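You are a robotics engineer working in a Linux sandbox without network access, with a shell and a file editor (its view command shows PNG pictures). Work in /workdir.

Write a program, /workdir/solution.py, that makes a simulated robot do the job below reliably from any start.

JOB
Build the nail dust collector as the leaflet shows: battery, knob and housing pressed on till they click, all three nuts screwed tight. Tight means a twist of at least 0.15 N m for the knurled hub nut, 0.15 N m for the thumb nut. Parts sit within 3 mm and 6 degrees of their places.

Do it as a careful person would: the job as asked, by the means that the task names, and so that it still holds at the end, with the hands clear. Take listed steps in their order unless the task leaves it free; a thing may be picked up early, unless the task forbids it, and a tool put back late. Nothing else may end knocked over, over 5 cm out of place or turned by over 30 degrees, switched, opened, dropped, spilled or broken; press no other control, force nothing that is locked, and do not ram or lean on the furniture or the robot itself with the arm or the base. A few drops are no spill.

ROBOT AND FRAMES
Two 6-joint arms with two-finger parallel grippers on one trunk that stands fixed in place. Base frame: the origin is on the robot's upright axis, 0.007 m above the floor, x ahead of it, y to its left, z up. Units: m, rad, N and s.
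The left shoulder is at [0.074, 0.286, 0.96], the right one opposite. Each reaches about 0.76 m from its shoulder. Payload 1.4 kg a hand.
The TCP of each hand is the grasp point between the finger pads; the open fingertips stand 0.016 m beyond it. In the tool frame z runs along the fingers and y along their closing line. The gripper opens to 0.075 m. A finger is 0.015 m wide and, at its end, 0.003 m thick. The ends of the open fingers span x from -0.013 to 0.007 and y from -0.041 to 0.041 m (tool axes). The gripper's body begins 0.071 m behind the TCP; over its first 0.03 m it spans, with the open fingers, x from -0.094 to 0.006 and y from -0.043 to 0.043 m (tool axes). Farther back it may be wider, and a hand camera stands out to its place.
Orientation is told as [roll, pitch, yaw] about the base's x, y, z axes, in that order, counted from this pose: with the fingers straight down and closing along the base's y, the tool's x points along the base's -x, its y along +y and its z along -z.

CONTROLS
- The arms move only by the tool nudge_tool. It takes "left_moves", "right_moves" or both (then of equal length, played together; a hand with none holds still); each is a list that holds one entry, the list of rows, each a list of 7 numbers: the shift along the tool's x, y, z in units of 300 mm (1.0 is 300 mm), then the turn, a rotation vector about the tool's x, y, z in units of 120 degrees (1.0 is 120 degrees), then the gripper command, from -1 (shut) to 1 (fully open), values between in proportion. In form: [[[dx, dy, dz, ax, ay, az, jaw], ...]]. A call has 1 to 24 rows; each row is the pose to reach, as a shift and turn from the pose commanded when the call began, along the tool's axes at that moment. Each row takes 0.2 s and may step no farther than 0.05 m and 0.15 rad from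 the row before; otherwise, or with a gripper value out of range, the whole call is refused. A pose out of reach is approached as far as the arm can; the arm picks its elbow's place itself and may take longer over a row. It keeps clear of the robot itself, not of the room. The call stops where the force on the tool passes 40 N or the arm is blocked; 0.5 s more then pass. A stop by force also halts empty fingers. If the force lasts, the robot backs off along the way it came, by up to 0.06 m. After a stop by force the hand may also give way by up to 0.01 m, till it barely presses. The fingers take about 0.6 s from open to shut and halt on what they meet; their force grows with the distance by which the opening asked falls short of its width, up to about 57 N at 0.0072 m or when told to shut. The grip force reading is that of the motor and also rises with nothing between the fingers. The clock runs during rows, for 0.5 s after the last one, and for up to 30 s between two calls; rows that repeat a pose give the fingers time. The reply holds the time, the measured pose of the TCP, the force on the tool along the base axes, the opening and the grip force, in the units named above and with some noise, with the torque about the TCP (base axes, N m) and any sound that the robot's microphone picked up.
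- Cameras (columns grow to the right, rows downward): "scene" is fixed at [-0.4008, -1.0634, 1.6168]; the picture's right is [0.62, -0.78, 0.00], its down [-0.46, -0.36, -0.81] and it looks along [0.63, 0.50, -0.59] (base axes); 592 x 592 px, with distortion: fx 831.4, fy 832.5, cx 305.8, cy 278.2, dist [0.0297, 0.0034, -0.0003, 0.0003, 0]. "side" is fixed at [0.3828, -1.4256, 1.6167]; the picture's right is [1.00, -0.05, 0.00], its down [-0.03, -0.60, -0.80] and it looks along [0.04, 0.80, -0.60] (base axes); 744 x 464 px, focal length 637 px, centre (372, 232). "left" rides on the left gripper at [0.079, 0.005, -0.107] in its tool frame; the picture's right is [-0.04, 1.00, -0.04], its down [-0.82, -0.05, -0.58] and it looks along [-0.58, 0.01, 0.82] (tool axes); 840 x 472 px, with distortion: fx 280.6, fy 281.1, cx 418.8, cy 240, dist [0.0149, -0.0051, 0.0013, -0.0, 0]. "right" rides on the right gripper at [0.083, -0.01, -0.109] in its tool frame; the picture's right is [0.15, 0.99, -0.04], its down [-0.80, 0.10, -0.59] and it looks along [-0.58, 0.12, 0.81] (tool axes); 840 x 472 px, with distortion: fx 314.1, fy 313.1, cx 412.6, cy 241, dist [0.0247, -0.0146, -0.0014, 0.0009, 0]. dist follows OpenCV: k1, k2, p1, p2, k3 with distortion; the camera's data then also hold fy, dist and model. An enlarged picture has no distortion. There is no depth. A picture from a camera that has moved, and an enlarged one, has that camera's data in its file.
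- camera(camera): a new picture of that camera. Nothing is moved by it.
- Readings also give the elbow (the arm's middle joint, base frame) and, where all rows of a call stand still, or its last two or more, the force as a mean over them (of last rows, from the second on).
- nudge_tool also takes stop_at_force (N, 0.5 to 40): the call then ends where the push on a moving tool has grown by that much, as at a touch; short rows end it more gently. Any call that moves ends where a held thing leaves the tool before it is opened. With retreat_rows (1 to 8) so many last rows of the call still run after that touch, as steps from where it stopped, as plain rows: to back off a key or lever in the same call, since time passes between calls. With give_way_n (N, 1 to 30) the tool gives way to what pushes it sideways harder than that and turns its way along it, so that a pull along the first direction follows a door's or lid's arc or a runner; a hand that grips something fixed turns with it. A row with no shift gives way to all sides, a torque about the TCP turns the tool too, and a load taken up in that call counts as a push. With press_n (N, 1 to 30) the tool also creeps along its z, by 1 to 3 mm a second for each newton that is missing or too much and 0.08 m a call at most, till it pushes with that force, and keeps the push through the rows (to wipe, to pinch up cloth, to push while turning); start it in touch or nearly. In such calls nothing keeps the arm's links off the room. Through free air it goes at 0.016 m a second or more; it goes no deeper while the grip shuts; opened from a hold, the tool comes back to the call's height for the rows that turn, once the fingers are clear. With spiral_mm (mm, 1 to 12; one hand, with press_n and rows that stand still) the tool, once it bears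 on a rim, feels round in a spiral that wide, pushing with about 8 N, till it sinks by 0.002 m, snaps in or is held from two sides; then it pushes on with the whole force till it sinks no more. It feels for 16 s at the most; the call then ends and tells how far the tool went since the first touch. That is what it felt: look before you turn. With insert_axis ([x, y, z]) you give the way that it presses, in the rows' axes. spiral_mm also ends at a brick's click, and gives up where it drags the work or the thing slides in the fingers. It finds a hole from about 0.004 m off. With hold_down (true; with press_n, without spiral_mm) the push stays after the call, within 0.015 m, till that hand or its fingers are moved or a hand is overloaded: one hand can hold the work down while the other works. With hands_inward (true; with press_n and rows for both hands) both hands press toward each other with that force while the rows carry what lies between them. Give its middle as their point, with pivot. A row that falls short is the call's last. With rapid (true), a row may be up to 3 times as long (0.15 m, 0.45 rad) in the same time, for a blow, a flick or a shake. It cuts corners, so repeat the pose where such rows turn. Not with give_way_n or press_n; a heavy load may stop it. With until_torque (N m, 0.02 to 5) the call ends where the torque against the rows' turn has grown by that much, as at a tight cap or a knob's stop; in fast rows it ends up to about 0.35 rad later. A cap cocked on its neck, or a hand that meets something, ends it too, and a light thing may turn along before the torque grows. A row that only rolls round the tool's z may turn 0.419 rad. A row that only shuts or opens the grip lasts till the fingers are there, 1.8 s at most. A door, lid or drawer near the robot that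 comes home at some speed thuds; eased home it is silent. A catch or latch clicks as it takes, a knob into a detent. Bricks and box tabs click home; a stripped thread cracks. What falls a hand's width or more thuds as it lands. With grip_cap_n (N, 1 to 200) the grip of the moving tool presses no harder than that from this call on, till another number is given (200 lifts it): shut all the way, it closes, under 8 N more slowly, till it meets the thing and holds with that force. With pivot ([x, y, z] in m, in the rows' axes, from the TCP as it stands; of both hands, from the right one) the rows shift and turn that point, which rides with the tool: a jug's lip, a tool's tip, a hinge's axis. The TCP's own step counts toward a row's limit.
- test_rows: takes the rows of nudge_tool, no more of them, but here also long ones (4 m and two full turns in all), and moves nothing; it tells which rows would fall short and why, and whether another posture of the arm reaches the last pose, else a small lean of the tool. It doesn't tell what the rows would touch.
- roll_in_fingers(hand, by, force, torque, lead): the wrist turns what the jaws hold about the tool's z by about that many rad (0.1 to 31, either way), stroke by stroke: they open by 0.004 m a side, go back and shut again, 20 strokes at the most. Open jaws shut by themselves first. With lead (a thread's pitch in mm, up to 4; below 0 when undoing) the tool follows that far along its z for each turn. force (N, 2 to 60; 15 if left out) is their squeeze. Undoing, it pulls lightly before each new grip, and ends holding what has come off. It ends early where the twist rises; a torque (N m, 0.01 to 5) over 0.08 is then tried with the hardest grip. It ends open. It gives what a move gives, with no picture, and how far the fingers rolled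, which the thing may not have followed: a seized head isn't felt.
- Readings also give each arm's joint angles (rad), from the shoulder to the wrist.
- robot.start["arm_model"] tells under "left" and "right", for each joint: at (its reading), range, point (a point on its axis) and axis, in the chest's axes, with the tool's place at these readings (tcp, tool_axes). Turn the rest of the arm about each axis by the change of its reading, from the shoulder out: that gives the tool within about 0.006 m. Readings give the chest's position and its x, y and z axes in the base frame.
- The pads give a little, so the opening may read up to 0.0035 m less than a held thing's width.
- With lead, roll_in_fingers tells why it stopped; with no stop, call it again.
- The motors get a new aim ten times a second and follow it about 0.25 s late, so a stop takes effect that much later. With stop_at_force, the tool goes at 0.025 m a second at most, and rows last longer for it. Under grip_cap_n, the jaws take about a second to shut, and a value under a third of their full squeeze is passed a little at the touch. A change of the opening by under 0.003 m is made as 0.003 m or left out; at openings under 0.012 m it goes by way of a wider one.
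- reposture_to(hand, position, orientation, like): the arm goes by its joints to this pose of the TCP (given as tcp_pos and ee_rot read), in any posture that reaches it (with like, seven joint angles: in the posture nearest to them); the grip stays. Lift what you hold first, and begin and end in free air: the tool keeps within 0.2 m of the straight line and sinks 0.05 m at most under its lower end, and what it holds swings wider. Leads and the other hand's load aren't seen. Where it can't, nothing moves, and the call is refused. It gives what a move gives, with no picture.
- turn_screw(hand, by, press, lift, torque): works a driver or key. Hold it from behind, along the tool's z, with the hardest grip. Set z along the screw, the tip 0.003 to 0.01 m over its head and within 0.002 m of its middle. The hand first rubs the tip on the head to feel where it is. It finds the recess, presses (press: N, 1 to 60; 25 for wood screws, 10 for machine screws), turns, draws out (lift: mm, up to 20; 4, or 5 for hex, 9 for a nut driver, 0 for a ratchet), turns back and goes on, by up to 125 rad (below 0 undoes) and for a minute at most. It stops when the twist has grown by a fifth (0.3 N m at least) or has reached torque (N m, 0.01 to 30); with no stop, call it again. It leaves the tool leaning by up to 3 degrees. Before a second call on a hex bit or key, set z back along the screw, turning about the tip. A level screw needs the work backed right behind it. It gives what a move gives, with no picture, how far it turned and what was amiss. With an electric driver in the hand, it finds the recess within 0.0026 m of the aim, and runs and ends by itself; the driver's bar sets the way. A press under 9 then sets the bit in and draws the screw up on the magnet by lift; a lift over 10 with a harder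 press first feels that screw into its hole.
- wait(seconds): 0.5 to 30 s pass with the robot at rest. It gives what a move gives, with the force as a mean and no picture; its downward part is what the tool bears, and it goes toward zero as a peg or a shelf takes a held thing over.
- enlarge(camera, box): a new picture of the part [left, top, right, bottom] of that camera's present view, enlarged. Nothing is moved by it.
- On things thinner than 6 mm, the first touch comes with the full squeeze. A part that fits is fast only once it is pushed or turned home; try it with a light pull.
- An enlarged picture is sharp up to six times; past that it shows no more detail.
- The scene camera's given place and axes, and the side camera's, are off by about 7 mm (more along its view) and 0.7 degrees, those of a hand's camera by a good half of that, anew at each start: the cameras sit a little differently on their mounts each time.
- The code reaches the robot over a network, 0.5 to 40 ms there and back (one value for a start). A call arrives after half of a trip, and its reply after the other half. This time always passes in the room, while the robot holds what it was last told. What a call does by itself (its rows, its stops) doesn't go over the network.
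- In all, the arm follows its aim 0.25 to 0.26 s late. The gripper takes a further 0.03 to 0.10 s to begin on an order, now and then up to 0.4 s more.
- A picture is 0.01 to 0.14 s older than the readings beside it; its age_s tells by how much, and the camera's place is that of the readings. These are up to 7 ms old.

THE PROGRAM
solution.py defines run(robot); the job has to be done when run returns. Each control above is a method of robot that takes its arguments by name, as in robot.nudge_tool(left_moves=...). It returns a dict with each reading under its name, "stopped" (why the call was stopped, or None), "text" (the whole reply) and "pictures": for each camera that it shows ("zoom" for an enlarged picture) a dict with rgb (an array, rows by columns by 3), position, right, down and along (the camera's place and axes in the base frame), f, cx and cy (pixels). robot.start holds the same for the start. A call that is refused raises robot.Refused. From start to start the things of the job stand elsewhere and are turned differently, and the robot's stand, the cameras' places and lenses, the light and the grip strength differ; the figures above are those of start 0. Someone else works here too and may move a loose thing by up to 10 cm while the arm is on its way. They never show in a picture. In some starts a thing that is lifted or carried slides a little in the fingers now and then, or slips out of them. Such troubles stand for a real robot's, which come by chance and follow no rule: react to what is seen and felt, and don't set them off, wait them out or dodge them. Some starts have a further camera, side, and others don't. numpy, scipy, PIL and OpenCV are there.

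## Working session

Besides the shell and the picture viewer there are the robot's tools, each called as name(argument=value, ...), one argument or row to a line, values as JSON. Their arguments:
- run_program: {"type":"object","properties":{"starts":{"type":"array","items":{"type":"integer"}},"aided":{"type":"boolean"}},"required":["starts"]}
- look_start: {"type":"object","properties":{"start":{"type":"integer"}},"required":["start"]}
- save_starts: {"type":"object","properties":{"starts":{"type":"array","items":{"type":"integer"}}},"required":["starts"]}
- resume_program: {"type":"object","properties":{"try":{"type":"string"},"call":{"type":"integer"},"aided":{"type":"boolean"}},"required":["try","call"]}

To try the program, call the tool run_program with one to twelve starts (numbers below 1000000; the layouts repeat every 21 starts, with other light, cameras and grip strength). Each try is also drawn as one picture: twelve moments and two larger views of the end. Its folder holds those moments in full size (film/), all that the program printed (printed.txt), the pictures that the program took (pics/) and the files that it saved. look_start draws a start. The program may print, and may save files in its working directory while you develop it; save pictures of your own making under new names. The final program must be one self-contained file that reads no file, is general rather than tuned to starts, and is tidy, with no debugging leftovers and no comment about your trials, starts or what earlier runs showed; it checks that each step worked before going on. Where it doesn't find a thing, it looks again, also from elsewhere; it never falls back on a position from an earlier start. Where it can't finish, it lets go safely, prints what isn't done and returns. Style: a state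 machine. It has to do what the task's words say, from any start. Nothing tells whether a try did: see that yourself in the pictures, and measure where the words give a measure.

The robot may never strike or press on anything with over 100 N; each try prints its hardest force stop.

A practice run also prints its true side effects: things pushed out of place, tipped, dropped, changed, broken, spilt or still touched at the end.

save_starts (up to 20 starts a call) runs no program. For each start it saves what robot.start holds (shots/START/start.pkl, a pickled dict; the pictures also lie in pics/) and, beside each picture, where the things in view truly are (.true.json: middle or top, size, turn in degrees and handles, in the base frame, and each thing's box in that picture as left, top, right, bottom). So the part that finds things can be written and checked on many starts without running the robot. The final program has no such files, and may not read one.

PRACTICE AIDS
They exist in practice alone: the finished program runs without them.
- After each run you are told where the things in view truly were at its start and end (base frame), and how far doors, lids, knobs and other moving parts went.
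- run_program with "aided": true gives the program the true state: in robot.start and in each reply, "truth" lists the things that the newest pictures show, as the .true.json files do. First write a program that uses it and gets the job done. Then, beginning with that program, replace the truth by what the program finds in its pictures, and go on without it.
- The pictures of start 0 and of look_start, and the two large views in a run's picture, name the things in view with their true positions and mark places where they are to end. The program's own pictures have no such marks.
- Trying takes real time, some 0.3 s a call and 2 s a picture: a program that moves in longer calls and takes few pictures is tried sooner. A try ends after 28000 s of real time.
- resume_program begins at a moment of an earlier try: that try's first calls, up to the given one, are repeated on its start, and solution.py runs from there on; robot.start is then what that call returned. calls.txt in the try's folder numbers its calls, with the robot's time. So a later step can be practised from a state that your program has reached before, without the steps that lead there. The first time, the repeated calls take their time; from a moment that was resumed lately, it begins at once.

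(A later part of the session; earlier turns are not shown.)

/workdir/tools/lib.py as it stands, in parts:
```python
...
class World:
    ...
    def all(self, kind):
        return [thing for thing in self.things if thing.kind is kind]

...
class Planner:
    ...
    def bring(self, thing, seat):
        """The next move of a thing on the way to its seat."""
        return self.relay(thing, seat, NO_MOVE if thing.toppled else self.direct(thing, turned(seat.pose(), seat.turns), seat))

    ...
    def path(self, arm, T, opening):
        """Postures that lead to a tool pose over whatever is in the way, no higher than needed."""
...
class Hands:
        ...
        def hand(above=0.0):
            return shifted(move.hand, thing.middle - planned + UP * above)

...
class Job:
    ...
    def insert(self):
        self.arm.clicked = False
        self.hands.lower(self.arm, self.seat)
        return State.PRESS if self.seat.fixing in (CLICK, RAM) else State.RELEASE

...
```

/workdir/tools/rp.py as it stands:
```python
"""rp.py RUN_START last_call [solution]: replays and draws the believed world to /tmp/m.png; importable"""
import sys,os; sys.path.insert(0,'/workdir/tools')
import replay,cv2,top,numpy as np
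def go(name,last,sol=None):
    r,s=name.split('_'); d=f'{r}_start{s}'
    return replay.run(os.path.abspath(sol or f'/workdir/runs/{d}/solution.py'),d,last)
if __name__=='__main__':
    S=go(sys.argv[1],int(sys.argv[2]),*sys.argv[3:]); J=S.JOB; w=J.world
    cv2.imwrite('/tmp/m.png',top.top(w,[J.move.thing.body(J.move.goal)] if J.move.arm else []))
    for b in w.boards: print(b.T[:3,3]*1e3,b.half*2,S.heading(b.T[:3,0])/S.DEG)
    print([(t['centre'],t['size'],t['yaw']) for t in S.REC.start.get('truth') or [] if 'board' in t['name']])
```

View /workdir/start0/pics/000_side.png

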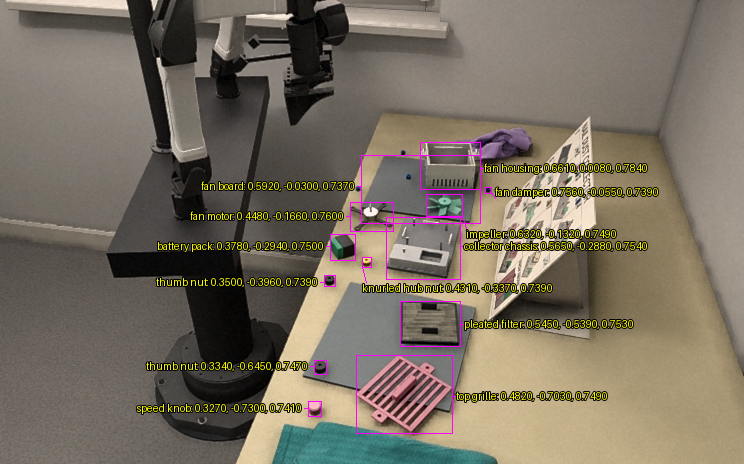

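```bash
cd /workdir && export OMP_NUM_THREADS=1; python - <<'EOF' 2>&1 | tail -12
import sys; sys.path.insert(0,'tools')
import rp,time
m=rp.go('022_171',84); J=m.JOB; np=m.np
np.set_printoptions(precision=3,suppress=True)
b=J.world.all(m.BATTERY)[0]; print(b.middle,b.T)
for tf in (.155,.16,.163,.166,.169):
    m.TRUNK_FRONT=tf; t=time.time(); mv=J.planner.bring(b,J.seat); print(tf,mv.cost,mv.hand[:3,2] if mv else '',mv.width,time.time()-t)
EOF
./lg 022_186 780 894 'STATE|CALL|fit|SETB' | cut -c1-150 | head -70
```

```text
CHOOSE: no battery is in sight and in reach
stop at 85
quit
[ 0.22  -0.38   0.763] [[-0.308  0.923  0.232  0.215]
 [ 0.059 -0.225  0.973 -0.4  ]
 [ 0.949  0.314  0.015  0.763]
 [ 0.     0.     0.     1.   ]]
0.155 19.972904630685594 [-0.372  0.103 -0.922] 0.04096036443321697 0.6210019588470459
0.16 21.11144081906163 [-0.372  0.103 -0.922] 0.04096036443321697 0.6018455028533936
0.163 22.462960105089877 [-0.372  0.103 -0.922] 0.04096036443321697 0.6114659309387207
0.166 23.967545842340325 [-0.386  0.003 -0.922] 0.04096036443321697 0.6020326614379883
0.169 inf  None 0.6117467880249023
780 p294  STATE insert grille 
781 p295  fit [-2.9 -2.6 30.6 -8.2 16.5 3.1] lag [0.7 0.5 -0.9] F [2.4 1.6 -0.3] 
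783 p296  fit [0.8 -0.1 22.2 2.9 3.9 2.8] lag [-0. 1.1 -2.5] F [-0.3 -0.8 0.8] 
785 p297  fit [0.6 -0.5 15.9 -3.7 -0. 2.3] lag [0.3 0.3 -2.] F [-0.2 -0.3 0.2] 
787 p298  fit [-0. -0.5 9.2 1. -2.3 -5.8] lag [0.7 0.5 -1.1] F [2. 1.2 -0.9] 
789 p299  fit [1.2 0. 4.7 1.9 -4.9 -1.6] lag [-0.6 0.4 -2.5] F [-2.8 -1.4 0.9] 
791 p300  fit [0.5 -0.1 1.4 1.4 -5.4 -1.1] lag [-0.1 0.1 -3.9] F [3. 0.9 4.] 
793 p301  fit [0.6 -0.1 1.3 2.6 -5.9 -1.] lag [-0.5 0.7 -5.1] F [-0.7 -0.6 1.4] 
795 p302  fit [0.8 0.2 1. 1.6 -1.3 -0.5] lag [-1. 0.8 -6.] F [0.6 -0.5 6.8] 
795 p302  STATE press grille 
797 p303  fit [0.9 0.1 0.8 1.5 -1.3 -0.7] lag [-1. 0.9 -8.] F [0.5 -0.2 9.6] 
799 p304  fit [1. 0.2 0.7 1.3 -2.1 -0.7] lag [-0.9 0.8 -10.2] F [3.4 1.7 12.6] 
801 p305  fit [1.1 0.2 0.5 1.3 -5.1 -0.6] lag [-0.9 0.7 -12.1] F [0.2 0.1 15.4] 
803 p306  fit [1.2 0.2 0.4 1.7 -8.5 -0.6] lag [-0.6 0.8 -14.1] F [-0.3 1. 16.7] 
805 p307  fit [1.4 0.2 0.2 2. -11.9 -0.7] lag [-0.4 1.1 -15.8] F [-0.2 0.3 20.4] 
807 p308  fit [1.4 0.3 0.2 1.5 -13.1 -0.6] lag [-0.4 0.7 -17.9] F [-1.1 -0.7 24.3] 
809 p309  fit [1.5 0.2 -0.1 0.9 -2.6 -0.7] lag [-0.2 1.2 -19.4] F [-1.9 -1.1 25.9] 
811 p310  fit [1.8 0.3 -0.5 -0.1 -2.4 -0.4] lag [-0.2 1. -20.8] F [-5.4 -1.7 27.4] 
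813 p311  fit [2. 0.3 -1.3 -0.4 -5.7 -0.4] lag [1.4 1.8 -21.3] F [-3.1 -2.3 27.6] 
815 p312  fit [2.1 0.4 -2.3 -1.5 -8.4 1.7] lag [1.7 2.2 -21.9] F [-3.7 -1.7 29.4] 
817 p313  fit [2.4 0.5 -3.1 -3.3 -8.9 2.3] lag [2. 2.3 -22.6] F [-3.1 -2.1 31.3] 
818 p313  SETBACK press no click was heard under the grille 
818 p313  STATE recover grille 
821 p313  STATE choose grille scale 0.963 cpu 100 real 1865 
821 p313  STATE carry grille grille right cost 15.1 [490. -405.] r 0.51 tilt 16 w 57 
822 p313  STATE set_down grille 
832 p315  STATE choose grille scale 0.963 cpu 100 real 1882 
832 p315  STATE approach grille grille right cost 1.6 seat r 0.44 tilt 14 w 58 
836 p317  STATE grasp grille 
842 p319  STATE carry grille grille right cost 1.5 seat r 0.44 tilt 14 w 57 
843 p319  STATE insert grille 
844 p320  fit [-1.7 -0.5 38.6 3. 3.1 1.2] lag [-0.8 -0.2 -1.5] F [-1.4 -0.2 1.] 
846 p321  fit [-0.4 -1.7 21.2 -8. 1.6 -0.6] lag [0.1 0.3 -2.3] F [-0.5 -0.3 0.2] 
848 p322  fit [-0.1 -1.1 14. -4.1 -0.4 -1.1] lag [-0.1 1.2 -1.2] F [-0.2 0.5 0.] 
850 p323  fit [0.3 -0.7 9.4 -3.8 -2.5 -1.8] lag [0.1 0.7 -2.5] F [0.8 -0.2 -0.1] 
852 p324  fit [0. -0.9 3. -4.6 -1.3 -3.] lag [0.5 0.8 -2.] F [-0.5 -0.3 0.1] 
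854 p325  fit [0.7 -0.4 1. -1.3 -3.4 -3.6] lag [0.1 0.9 -3.1] F [2.1 0.1 3.3] 
854 p325  STATE press grille 
856 p326  fit [0.9 -0.1 0.7 -0.7 -3.2 -3.1] lag [-0.1 0.7 -5.1] F [-1.1 -1.4 4.3] 
858 p327  fit [0.9 -0.2 0.9 0.7 -5.5 -3.5] lag [0.1 0.8 -7.2] F [4.5 1.6 9.6] 
860 p328  fit [1. -0.2 0.8 0.7 -5.5 -3.1] lag [0.1 0.7 -9.1] F [-1. -0.4 10.9] 
862 p329  fit [1. -0.1 0.8 0.9 -6.2 -3.3] lag [0.3 0.7 -11.2] F [2.4 2. 15.7] 
864 p330  fit [1.1 -0.2 0.7 1.3 -8. -3.2] lag [0.4 0.9 -13.3] F [1.5 1.1 16.7] 
866 p331  fit [1.4 -0.3 0.3 3.1 -9.6 -3.7] lag [0. 1.8 -15.1] F [0.6 0.7 19.6] 
868 p332  fit [1.3 -0.1 0.7 2. -11.9 -3.3] lag [0.1 1.5 -17.] F [-6.4 -3.1 19.5] 
870 p333  fit [1.2 -0.2 0.7 1.6 -1.6 -2.8] lag [-0.1 1.8 -19.] F [-6.4 -2.9 24.1] 
872 p334  fit [1.3 -0.2 0.4 2.1 -3.9 -3.1] lag [1. 2.3 -20.3] F [-3.6 -1. 27.] 
874 p335  fit [1.7 -0.1 -0.3 0.8 -3.3 -3.5] lag [1.2 2.3 -21.5] F [-4.1 -1.4 27.] 
876 p336  fit [2.2 -0.1 -1.5 0.1 -8.6 -3.3] lag [2.2 3. -21.5] F [-2.7 0.6 29.6] 
878 p337  fit [2.2 -0. -1.8 -0. -10.3 -2.3] lag [2.5 3.5 -22.7] F [-2.2 -0.7 29.7] 
880 p338  fit [2.2 0.1 -2.5 -1.5 -10.1 -1.1] lag [2.7 3.5 -23.8] F [-3.9 -1.1 31.7] 
881 p338  SETBACK press no click was heard under the grille 
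881 p338  STATE finish grille scale 0.963 cpu 107 real 1993 
882 p338  STATE carry grille grille right cost 1.6 [489.8 -404.3] r 0.50 tilt 14 w 58 
```

```bash
cd /workdir; grep "STATE\|CALL\|SETB" runs/022_start186/my.txt | sed -n '/choose housing/,$p' | cut -c1-190 | head -42; ./lg 022_186 1 760 'STATE|fit|mv' | sed -n '/press grille/,/recover/p' | grep -v " mv " | cut -c1-140 | head -24
```

```text
[604 p222 739s] STATE choose housing scale 0.962 cpu 73 real 1382
[604 p222 739s] STATE approach housing housing left cost 2.3 seat r 0.52 tilt 21 w 8
[610 p224 749s] STATE grasp housing
[618 p227 756s] STATE carry housing housing left cost 2.0 seat r 0.51 tilt 20 w 7
[619 p227 760s] STATE insert housing
[632 p234 768s] STATE release housing
[637 p235 775s] STATE check housing
[637 p235 775s] STATE choose grille scale 0.961 cpu 76 real 1442
[637 p235 775s] STATE approach grille grille right cost 7.9 seat r 0.61 tilt 35 w 58
[642 p237 784s] STATE grasp grille
[648 p239 790s] STATE carry grille grille right cost 6.6 seat r 0.61 tilt 35 w 57
[649 p239 794s] STATE insert grille
[660 p245 803s] STATE press grille
[671 p250 812s]    CALL nudge_tool | stopped in row 2 (right hand): the force on the tool passed its limit at 40 N (the readings are from after the stop); the commanded pose is now the measu
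[671 p250 812s] SETBACK press the right arm was stopped: stopped in row 2 (right hand): the force on the tool passed its limit at 40 N (the readings are from after the stop); the commanded p
[671 p250 812s] STATE recover grille
[674 p250 815s] STATE choose grille scale 0.962 cpu 81 real 1520
[674 p250 815s] STATE carry grille grille right cost 7.4 seat r 0.51 tilt 37 w 57
[675 p250 816s] STATE insert grille
[688 p257 826s] STATE press grille
[711 p268 844s]    CALL nudge_tool | stopped in row 2 (right hand): the force on the tool passed its limit at 43 N (the readings are from after the stop); the commanded pose is now the measu
[711 p268 844s] SETBACK press the right arm was stopped: stopped in row 2 (right hand): the force on the tool passed its limit at 43 N (the readings are from after the stop); the commanded p
[711 p268 844s] STATE recover grille
[714 p268 847s] STATE choose grille scale 0.963 cpu 86 real 1615
[714 p268 847s] STATE carry grille grille right cost 15.3 [ 490. -390.] r 0.51 tilt 40 w 57
[715 p268 851s] STATE set_down grille
[725 p270 859s] STATE choose grille scale 0.963 cpu 86 real 1632
[725 p270 859s] STATE approach grille grille right cost 1.6 seat r 0.44 tilt 14 w 58
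[729 p272 863s] STATE grasp grille
[735 p274 868s] STATE carry grille grille right cost 2.0 seat r 0.44 tilt 14 w 57
[736 p274 872s] STATE insert grille
[749 p281 882s] STATE press grille
[776 p294 904s] SETBACK press no click was heard under the grille
[776 p294 904s] STATE recover grille
[779 p294 907s] STATE choose grille scale 0.963 cpu 94 real 1763
[779 p294 907s] STATE carry grille grille right cost 1.7 seat r 0.51 tilt 16 w 57
[780 p294 908s] STATE insert grille
[795 p302 920s] STATE press grille
[818 p313 939s] SETBACK press no click was heard under the grille
[818 p313 939s] STATE recover grille
[821 p313 942s] STATE choose grille scale 0.963 cpu 100 real 1865
[821 p313 942s] STATE carry grille grille right cost 15.1 [ 490. -405.] r 0.51 tilt 16 w 57
660 p245  STATE press grille 
662 p246  fit [0.2 0.2 0. 1.6 -6.4 0.4] lag [1. 0.5 -2.8] F [-1.1 -1. 4.8] 
664 p247  fit [0.5 0.5 -0.4 -1.6 -8.1 0.4] lag [0.7 0.3 -4.6] F [-3.1 -2.1 7.9] 
666 p248  fit [0.7 0.4 -0.5 -0.3 0.7 -0.2] lag [0.1 0.7 -6.6] F [-2.3 -1.3 10.8] 
668 p249  fit [2.8 1.1 -0.6 1.4 3.1 -1.3] lag [-2.3 0.2 -8.6] F [-2.7 -1.1 12.4] 
670 p250  fit [3.6 1.3 -0.8 0.9 -2.6 -3.3] lag [-2.9 0.3 -10.3] F [-5.3 -1.6 13.9] 
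671 p250  STATE recover grille 
688 p257  STATE press grille 
690 p258  fit [0.4 0. 0.1 0.1 -7. 0.1] lag [0.2 -0.3 -4.6] F [-1.5 0.2 5.] 
692 p259  fit [0.5 0. -0.3 -0.1 1.2 -0.1] lag [-0.2 -0.1 -6.5] F [-2.4 -1.4 8.3] 
694 p260  fit [2.5 0.6 -0.5 0.4 -6.4 1.] lag [-2. -0.7 -8.4] F [-3.4 -1.5 9.6] 
696 p261  fit [5.1 1.5 -0.5 0.8 2.8 1.6] lag [-4.6 -1.5 -10.3] F [-4.9 -1.3 11.3] 
698 p262  fit [5.8 1.7 -0.4 1.1 -0.7 2.2] lag [-5.3 -1.2 -12.4] F [-4. -1.9 13.3] 
700 p263  fit [6.2 1.9 -0.5 0.5 3.7 2.] lag [-5.7 -1.3 -14.1] F [-7.4 -3.1 18.5] 
702 p264  fit [6.2 1.9 -0.6 0.1 3.4 1.5] lag [-5.7 -1.2 -16.1] F [-9.1 -5.2 20.9] 
704 p265  fit [6.4 2. -0.8 0.3 2.5 1.3] lag [-6. -0.9 -18.1] F [-11. -5.6 24.1] 
706 p266  fit [6.3 2. -2.3 -0.4 1.4 -0.3] lag [-5.1 -0.9 -18.2] F [-11. -4.6 26.] 
708 p267  fit [7.3 2. -3.6 -0.3 0.9 -1.] lag [-4.9 -0.3 -18.] F [-13.7 -5.4 26.3] 
710 p268  fit [7.1 3. -3.1 2.7 9.9 4.5] lag [-5. -0.3 -19.9] F [-14.8 -5.8 31.] 
711 p268  STATE recover grille 
749 p281  STATE press grille 
751 p282  fit [1.1 0.1 0.3 1.6 -5.8 0.4] lag [-1.2 0.3 -7.4] F [3.8 2.5 7.] 
753 p283  fit [1.2 0.1 0.2 1.3 -7.4 0.3] lag [-1.3 0.6 -9.4] F [3.7 1.9 10.7] 
755 p284  fit [1.2 0.1 0.2 1.7 -10.3 0.6] lag [-1.1 0.7 -11.6] F [3.4 1.8 13.4] 
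```

```bash
cd /workdir && cat > /tmp/ck.py <<'EOF'
import glob,re
for f in sorted(glob.glob('/workdir/runs/0[12]*_start*/my.txt')):
    st='';F=[];fit=''
    for l in open(f):
        if 'STATE' in l: st=l.split('STATE')[1].strip()[:14]; F=[]
        if 'STATE carry' in l: car=' '.join(l.split()[-7:])
        if ' mv ' in l: F.append(l.split('F [')[1].split(']')[0].split(', ')[2])
        if ' fit [' in l: fit=l.split('fit ')[1].split(' lag')[0]
        if 'snap' in l and ('grille' in st or 'hous' in st): print(f[14:26],st,car,F[-5:],re.sub(' +',' ',fit))
EOF
python /tmp/ck.py
```

```text
019_start101 press grille seat r 0.52 tilt 20 w 56 ['7.7', '11.1', '12.4', '13.5', '16.0'] [ 0.6 -0. -0.1 1.8 -6.5 3.1]
019_start101 press grille seat r 0.54 tilt 20 w 60 ['9.2', '11.0', '15.8', '17.3'] [ 1.3 -0.3 0.4 1.1 -6.4 -4.7]
020_start127 press grille seat r 0.46 tilt 7 w 56 ['8.3', '10.6', '13.1', '15.0'] [ 0.1 1.3 -0.6 3.6 -6.2 -1.5]
021_start149 press grille seat r 0.52 tilt 8 w 56 ['5.0', '9.3', '11.4', '12.9'] [-0.1 0.6 -0.6 -0.9 -2.7 2. ]
021_start154 press grille seat r 0.56 tilt 22 w 10 ['6.3', '5.8', '8.9', '12.2', '14.4'] [-0.6 0.1 -0.5 4.7 -0.2 -2.2]
021_start155 press grille seat r 0.54 tilt 21 w 60 ['7.5', '11.3', '15.6', '19.8'] [ 1. 0.2 0.4 1. -10.6 8.7]
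021_start158 press grille seat r 0.49 tilt 7 w 58 ['7.2', '11.1', '11.5'] [ 0.2 -0. -0.6 -0.9 -4.1 1.4]
021_start161 press grille seat r 0.42 tilt 29 w 60 ['4.7', '7.8', '9.2', '12.6', '11.8'] [ 1.7 -0.6 -0.1 -0.1 -15.8 -4.5]
021_start164 press grille seat r 0.61 tilt 34 w 56 ['7.0', '11.5', '12.8', '12.3'] [ 2. 1.7 0.7 -0.3 -14.1 2.2]
021_start167 press grille seat r 0.51 tilt 14 w 59 ['4.5', '8.6', '12.5', '13.4'] [ 0.7 -0.6 -0.4 -0.3 -6.8 -1.8]
022_start172 press grille seat r 0.56 tilt 28 w 54 ['8.0', '13.2'] [ 1.5 -0.5 1. 2.3 -8.9 -3.4]
022_start173 press grille seat r 0.53 tilt 21 w 57 ['9.7', '12.1', '11.9'] [ 1.2 -0. 0.5 2.2 -8.6 -1.7]
022_start174 press grille seat r 0.51 tilt 21 w 55 ['11.2', '11.4'] [ 1.4 0.2 0.9 2.8 -6.5 3.1]
022_start178 press grille seat r 0.55 tilt 21 w 56 ['7.3', '11.0', '11.0'] [ 0.8 -0.5 -0.1 -2.7 -4. 0.4]
022_start180 press grille seat r 0.58 tilt 29 w 58 ['8.3', '12.5', '14.3'] [ 0.2 0.4 0.2 0.2 -7.1 -0.7]
022_start181 press grille seat r 0.55 tilt 21 w 11 ['5.1', '10.1', '10.8', '14.6'] [ 0. 0.3 -0.5 4.3 -1. -0.5]
022_start183 press grille seat r 0.52 tilt 27 w 57 ['7.0', '10.0', '11.5', '11.0'] [ 1.8 0.1 -0.6 0. -5.1 -1.1]
022_start184 press grille seat r 0.55 tilt 21 w 58 ['7.1', '12.2', '10.9'] [ 0.6 -0.7 0.7 -0.2 -4. -2.6]
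022_start186 press grille seat r 0.61 tilt 35 w 57 ['7.9', '10.8', '12.4', '13.9', '3.8'] [ 3.6 1.3 -0.8 0.9 -2.6 -3.3]
```

```bash
cd /workdir && ./lg 022_177 1 300 'STATE|SETB' | grep -n "" | sed -n '/approach damper/,$p' | cut -d: -f2- | grep "approach\|SETB\|carry" | cut -c1-140; ./lg 022_177 258 290 | grep -v chassis | cut -c1-170
```

```text
165 p86  STATE approach damper damper right cost 11.5 [550. -225.] r 0.66 tilt 41 w 13 
177 p91  STATE carry damper damper right cost 7.1 [550. -225.] r 0.66 tilt 43 w 11 
185 p93  STATE approach damper damper left cost 1.9 seat r 0.35 tilt 21 w 13 
196 p97  STATE carry damper damper left cost 2.2 seat r 0.36 tilt 20 w 11 
212 p104  STATE approach damper damper right cost 6.1 seat r 0.49 tilt 28 w 13 
223 p108  STATE carry damper damper right cost 6.2 seat r 0.50 tilt 27 w 12 
237 p114  STATE approach damper damper left cost 5.6 [400. -45.] r 0.51 tilt 7 w 13 
248 p119  SETBACK grasp the damper is not where it was expected 
257 p124  STATE approach damper damper left cost 6.3 [400. -135.] r 0.51 tilt 28 w 13 
268 p128  STATE carry damper damper left cost 5.9 seat r 0.51 tilt 27 w 12 
286 p138  SETBACK insert the damper is not where it was expected 
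296 p144  STATE approach damper damper left cost 5.6 [400. -45.] r 0.43 tilt 7 w 13 
258 p124  mv l 18 F [-3.8 -1.0 -0.7] w 29.2 0.0 z 0.8393 
259 p124  mv l 7 F [-2.1 -0.7 1.3] w 29.2 0.0 z 0.8254 
260 p125  exam left damper ok 0.91 sh 1.00 [568.8 349. 743.1] err [6.8 -1.7 -1.3] tilt 0/0 
261 p125  mv l 4 F [-0.2 -0.2 0.5] w 29.2 0.2 z 0.7815 
262 p126  sight l damper ok 0.91 sh 1.00 su 2 [0.2 -0.4 0.5 1.6 15.6 4.9] err [7.1 -2.3 -1.5] tilt 1/0 
262 p126  STATE grasp damper 
263 p126  mv l 5 F [-1.6 0.5 1.3] w 29.2 0.2 z 0.7578 
264 p127  sight l damper ok 0.86 sh 1.00 su 1 [-0.5 -0.8 -0.2 10.2 3. 17.9] err [7. -2.6 -1.2] tilt 1/0 
265 p127  mv l 3 F [-0.5 0.0 -0.6] w 29.2 0.0 z 0.7548 
266 p127  mv l 12 F [2.0 -0.1 0.2] w 11.5 2.3 z 0.753 
267 p127  mv l 3 F [-0.1 0.3 -1.0] w 11.5 2.3 z 0.7803 
268 p128  sight l damper ok 0.66 sh 0.67 su 7 [-1.8 0.5 0.2 -17.8 -2.7 8.9] err [6.7 -2.2 -0.6] tilt 2/2 
268 p128  STATE carry damper damper left cost 5.9 seat r 0.51 tilt 27 w 12 
269 p128  mv l 18 F [-2.0 1.4 -0.5] w 11.5 2.3 z 0.8106 
270 p128  mv l 1 F [-1.2 0.9 0.4] w 11.5 2.2 z 0.8106 
270 p128  STATE insert damper 
271 p129  held damper ok 0.63/0.66 err [3.2 -0.4 -0.4] tilt 1/1 
271 p129  fit [0.3 -1.9 44.3 6.6 0.7 -0.] lag [-1.7 0.2 -4.4] F [-1.2 0.9 0.4] 
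272 p129  mv l 5 F [-4.9 3.5 -0.6] w 11.3 2.0 z 0.7857 
273 p130  sight l damper ok 0.75 sh 0.59 su 1 [0.5 -0.2 -1.2 4.5 25.9 -2.] err [2.5 1.1 -0.7] tilt 2/1 
273 p130  held damper ok 0.55/0.75 err [2.5 1.1 -0.7] tilt 2/1 
273 p130  fit [-1.5 1.5 20.1 23.4 21.5 -0.] lag [-1. 0.1 -0.5] F [-4.9 3.5 -0.6] 
274 p130  mv l 3 F [2.3 -2.4 -0.9] w 11.3 1.2 z 0.7885 
275 p131  held damper ok 0.69/0.75 err [2.3 0.3 -0.3] tilt 0/3 
275 p131  fit [-0.4 0.5 22.4 2.7 1.1 -0.] lag [-0.8 -0.4 0.4] F [2.3 -2.4 -0.9] 
276 p131  mv l 4 F [1.7 -1.1 -0.2] w 11.3 1.5 z 0.7863 
277 p132  held damper ok 0.73/0.75 err [2.1 0.7 0.] tilt 0/3 
277 p132  fit [-0.6 0.7 20.7 2. 0. -0.] lag [-0.1 -1.4 -0.7] F [1.7 -1.1 -0.2] 
278 p132  mv l 4 F [0.4 -0.2 0.0] w 10.6 0.1 z 0.7836 
279 p133  sight l damper NO 0.42 sh 0.71 su 27 [0. 0. 0. 0. 0. 0.] err [-8.6 16.8 16.7] tilt 0/180 
279 p133  held damper NO 0.05/0.75 err [-8.6 16.8 16.7] tilt 0/180 
280 p134  sight l damper ok 0.71 sh 0.60 su 35 [10.1 -0.6 -3.7 2.3 140.6 -10.4] err [-16.4 23.4 15.] tilt 8/180 
280 p134  held damper ok 0.06/0.71 err [-16.4 23.4 15.] tilt 8/180 
280 p134  fit [-7.7 6.9 16.7 82.1 104.4 0.8] lag [-0.6 -0.8 -1.] F [0.4 -0.2 0.] 
281 p134  mv l 1 F [0.5 -0.9 -1.0] w 10.6 0.1 z 0.7835 
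282 p135  sight l damper NO 0.86 sh 0.60 su 57 [0. 0. 0. 0. 0. 0.] err [-17.6 24.1 14.5] tilt 8/180 
282 p135  held damper NO 0.08/0.71 err [-17.6 24.1 14.5] tilt 8/180 
283 p136  sight l damper ok 0.84 sh 0.60 su 30 [-2.3 -0.1 1.1 -10.4 -161.9 -0.8] err [-16.4 22.9 14.5] tilt 1/180 
283 p136  held damper ok 0.15/0.84 err [-16.4 22.9 14.5] tilt 1/180 
283 p136  fit [-7. 6.1 16.2 -20.9 -16. -0.] lag [0.8 -0.9 2.1] F [0.5 -0.9 -1.] 
284 p136  mv l 4 F [-2.1 1.9 -0.6] w 10.6 0.1 z 0.8019 
285 p137  sight l damper NO 0.15 sh 1.00 su 18 [0. 0. 0. 0. 0. 0.] err [-6. 15. 33.1] tilt 0/180 
285 p137  held damper NO 0.04/0.84 err [-6. 15. 33.1] tilt 0/180 
286 p138  sight l damper ok 0.90 sh 0.76 su 47 [19.2 -0.3 0.7 -4.4 -19.8 -4.4] err [-18.6 26. 23.4] tilt 1/180 
286 p138  held damper ok 0.06/0.90 err [-18.6 26. 23.4] tilt 1/180 
286 p138  SETBACK insert the damper is not where it was expected 
286 p138  STATE recover damper 
287 p138  mv r 0 F [1.9 0.2 0.8] w 75.1 0.1 z 1.0428 
288 p139  sight l damper ok 0.89 sh 0.82 su 27 [-0.4 -0.2 1.3 0.3 -1.6 -4.] err [-18.1 25. 22.5] tilt 1/180 
288 p139  held damper ok 0.06/0.89 err [-18.1 25. 22.5] tilt 1/180 
289 p139  mv l 2 F [-1.8 1.1 1.2] w 10.6 0.0 z 0.8021 
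290 p139  mv l 3 F [-0.7 0.7 -0.1] w 19.6 0.1 z 0.8016 
```

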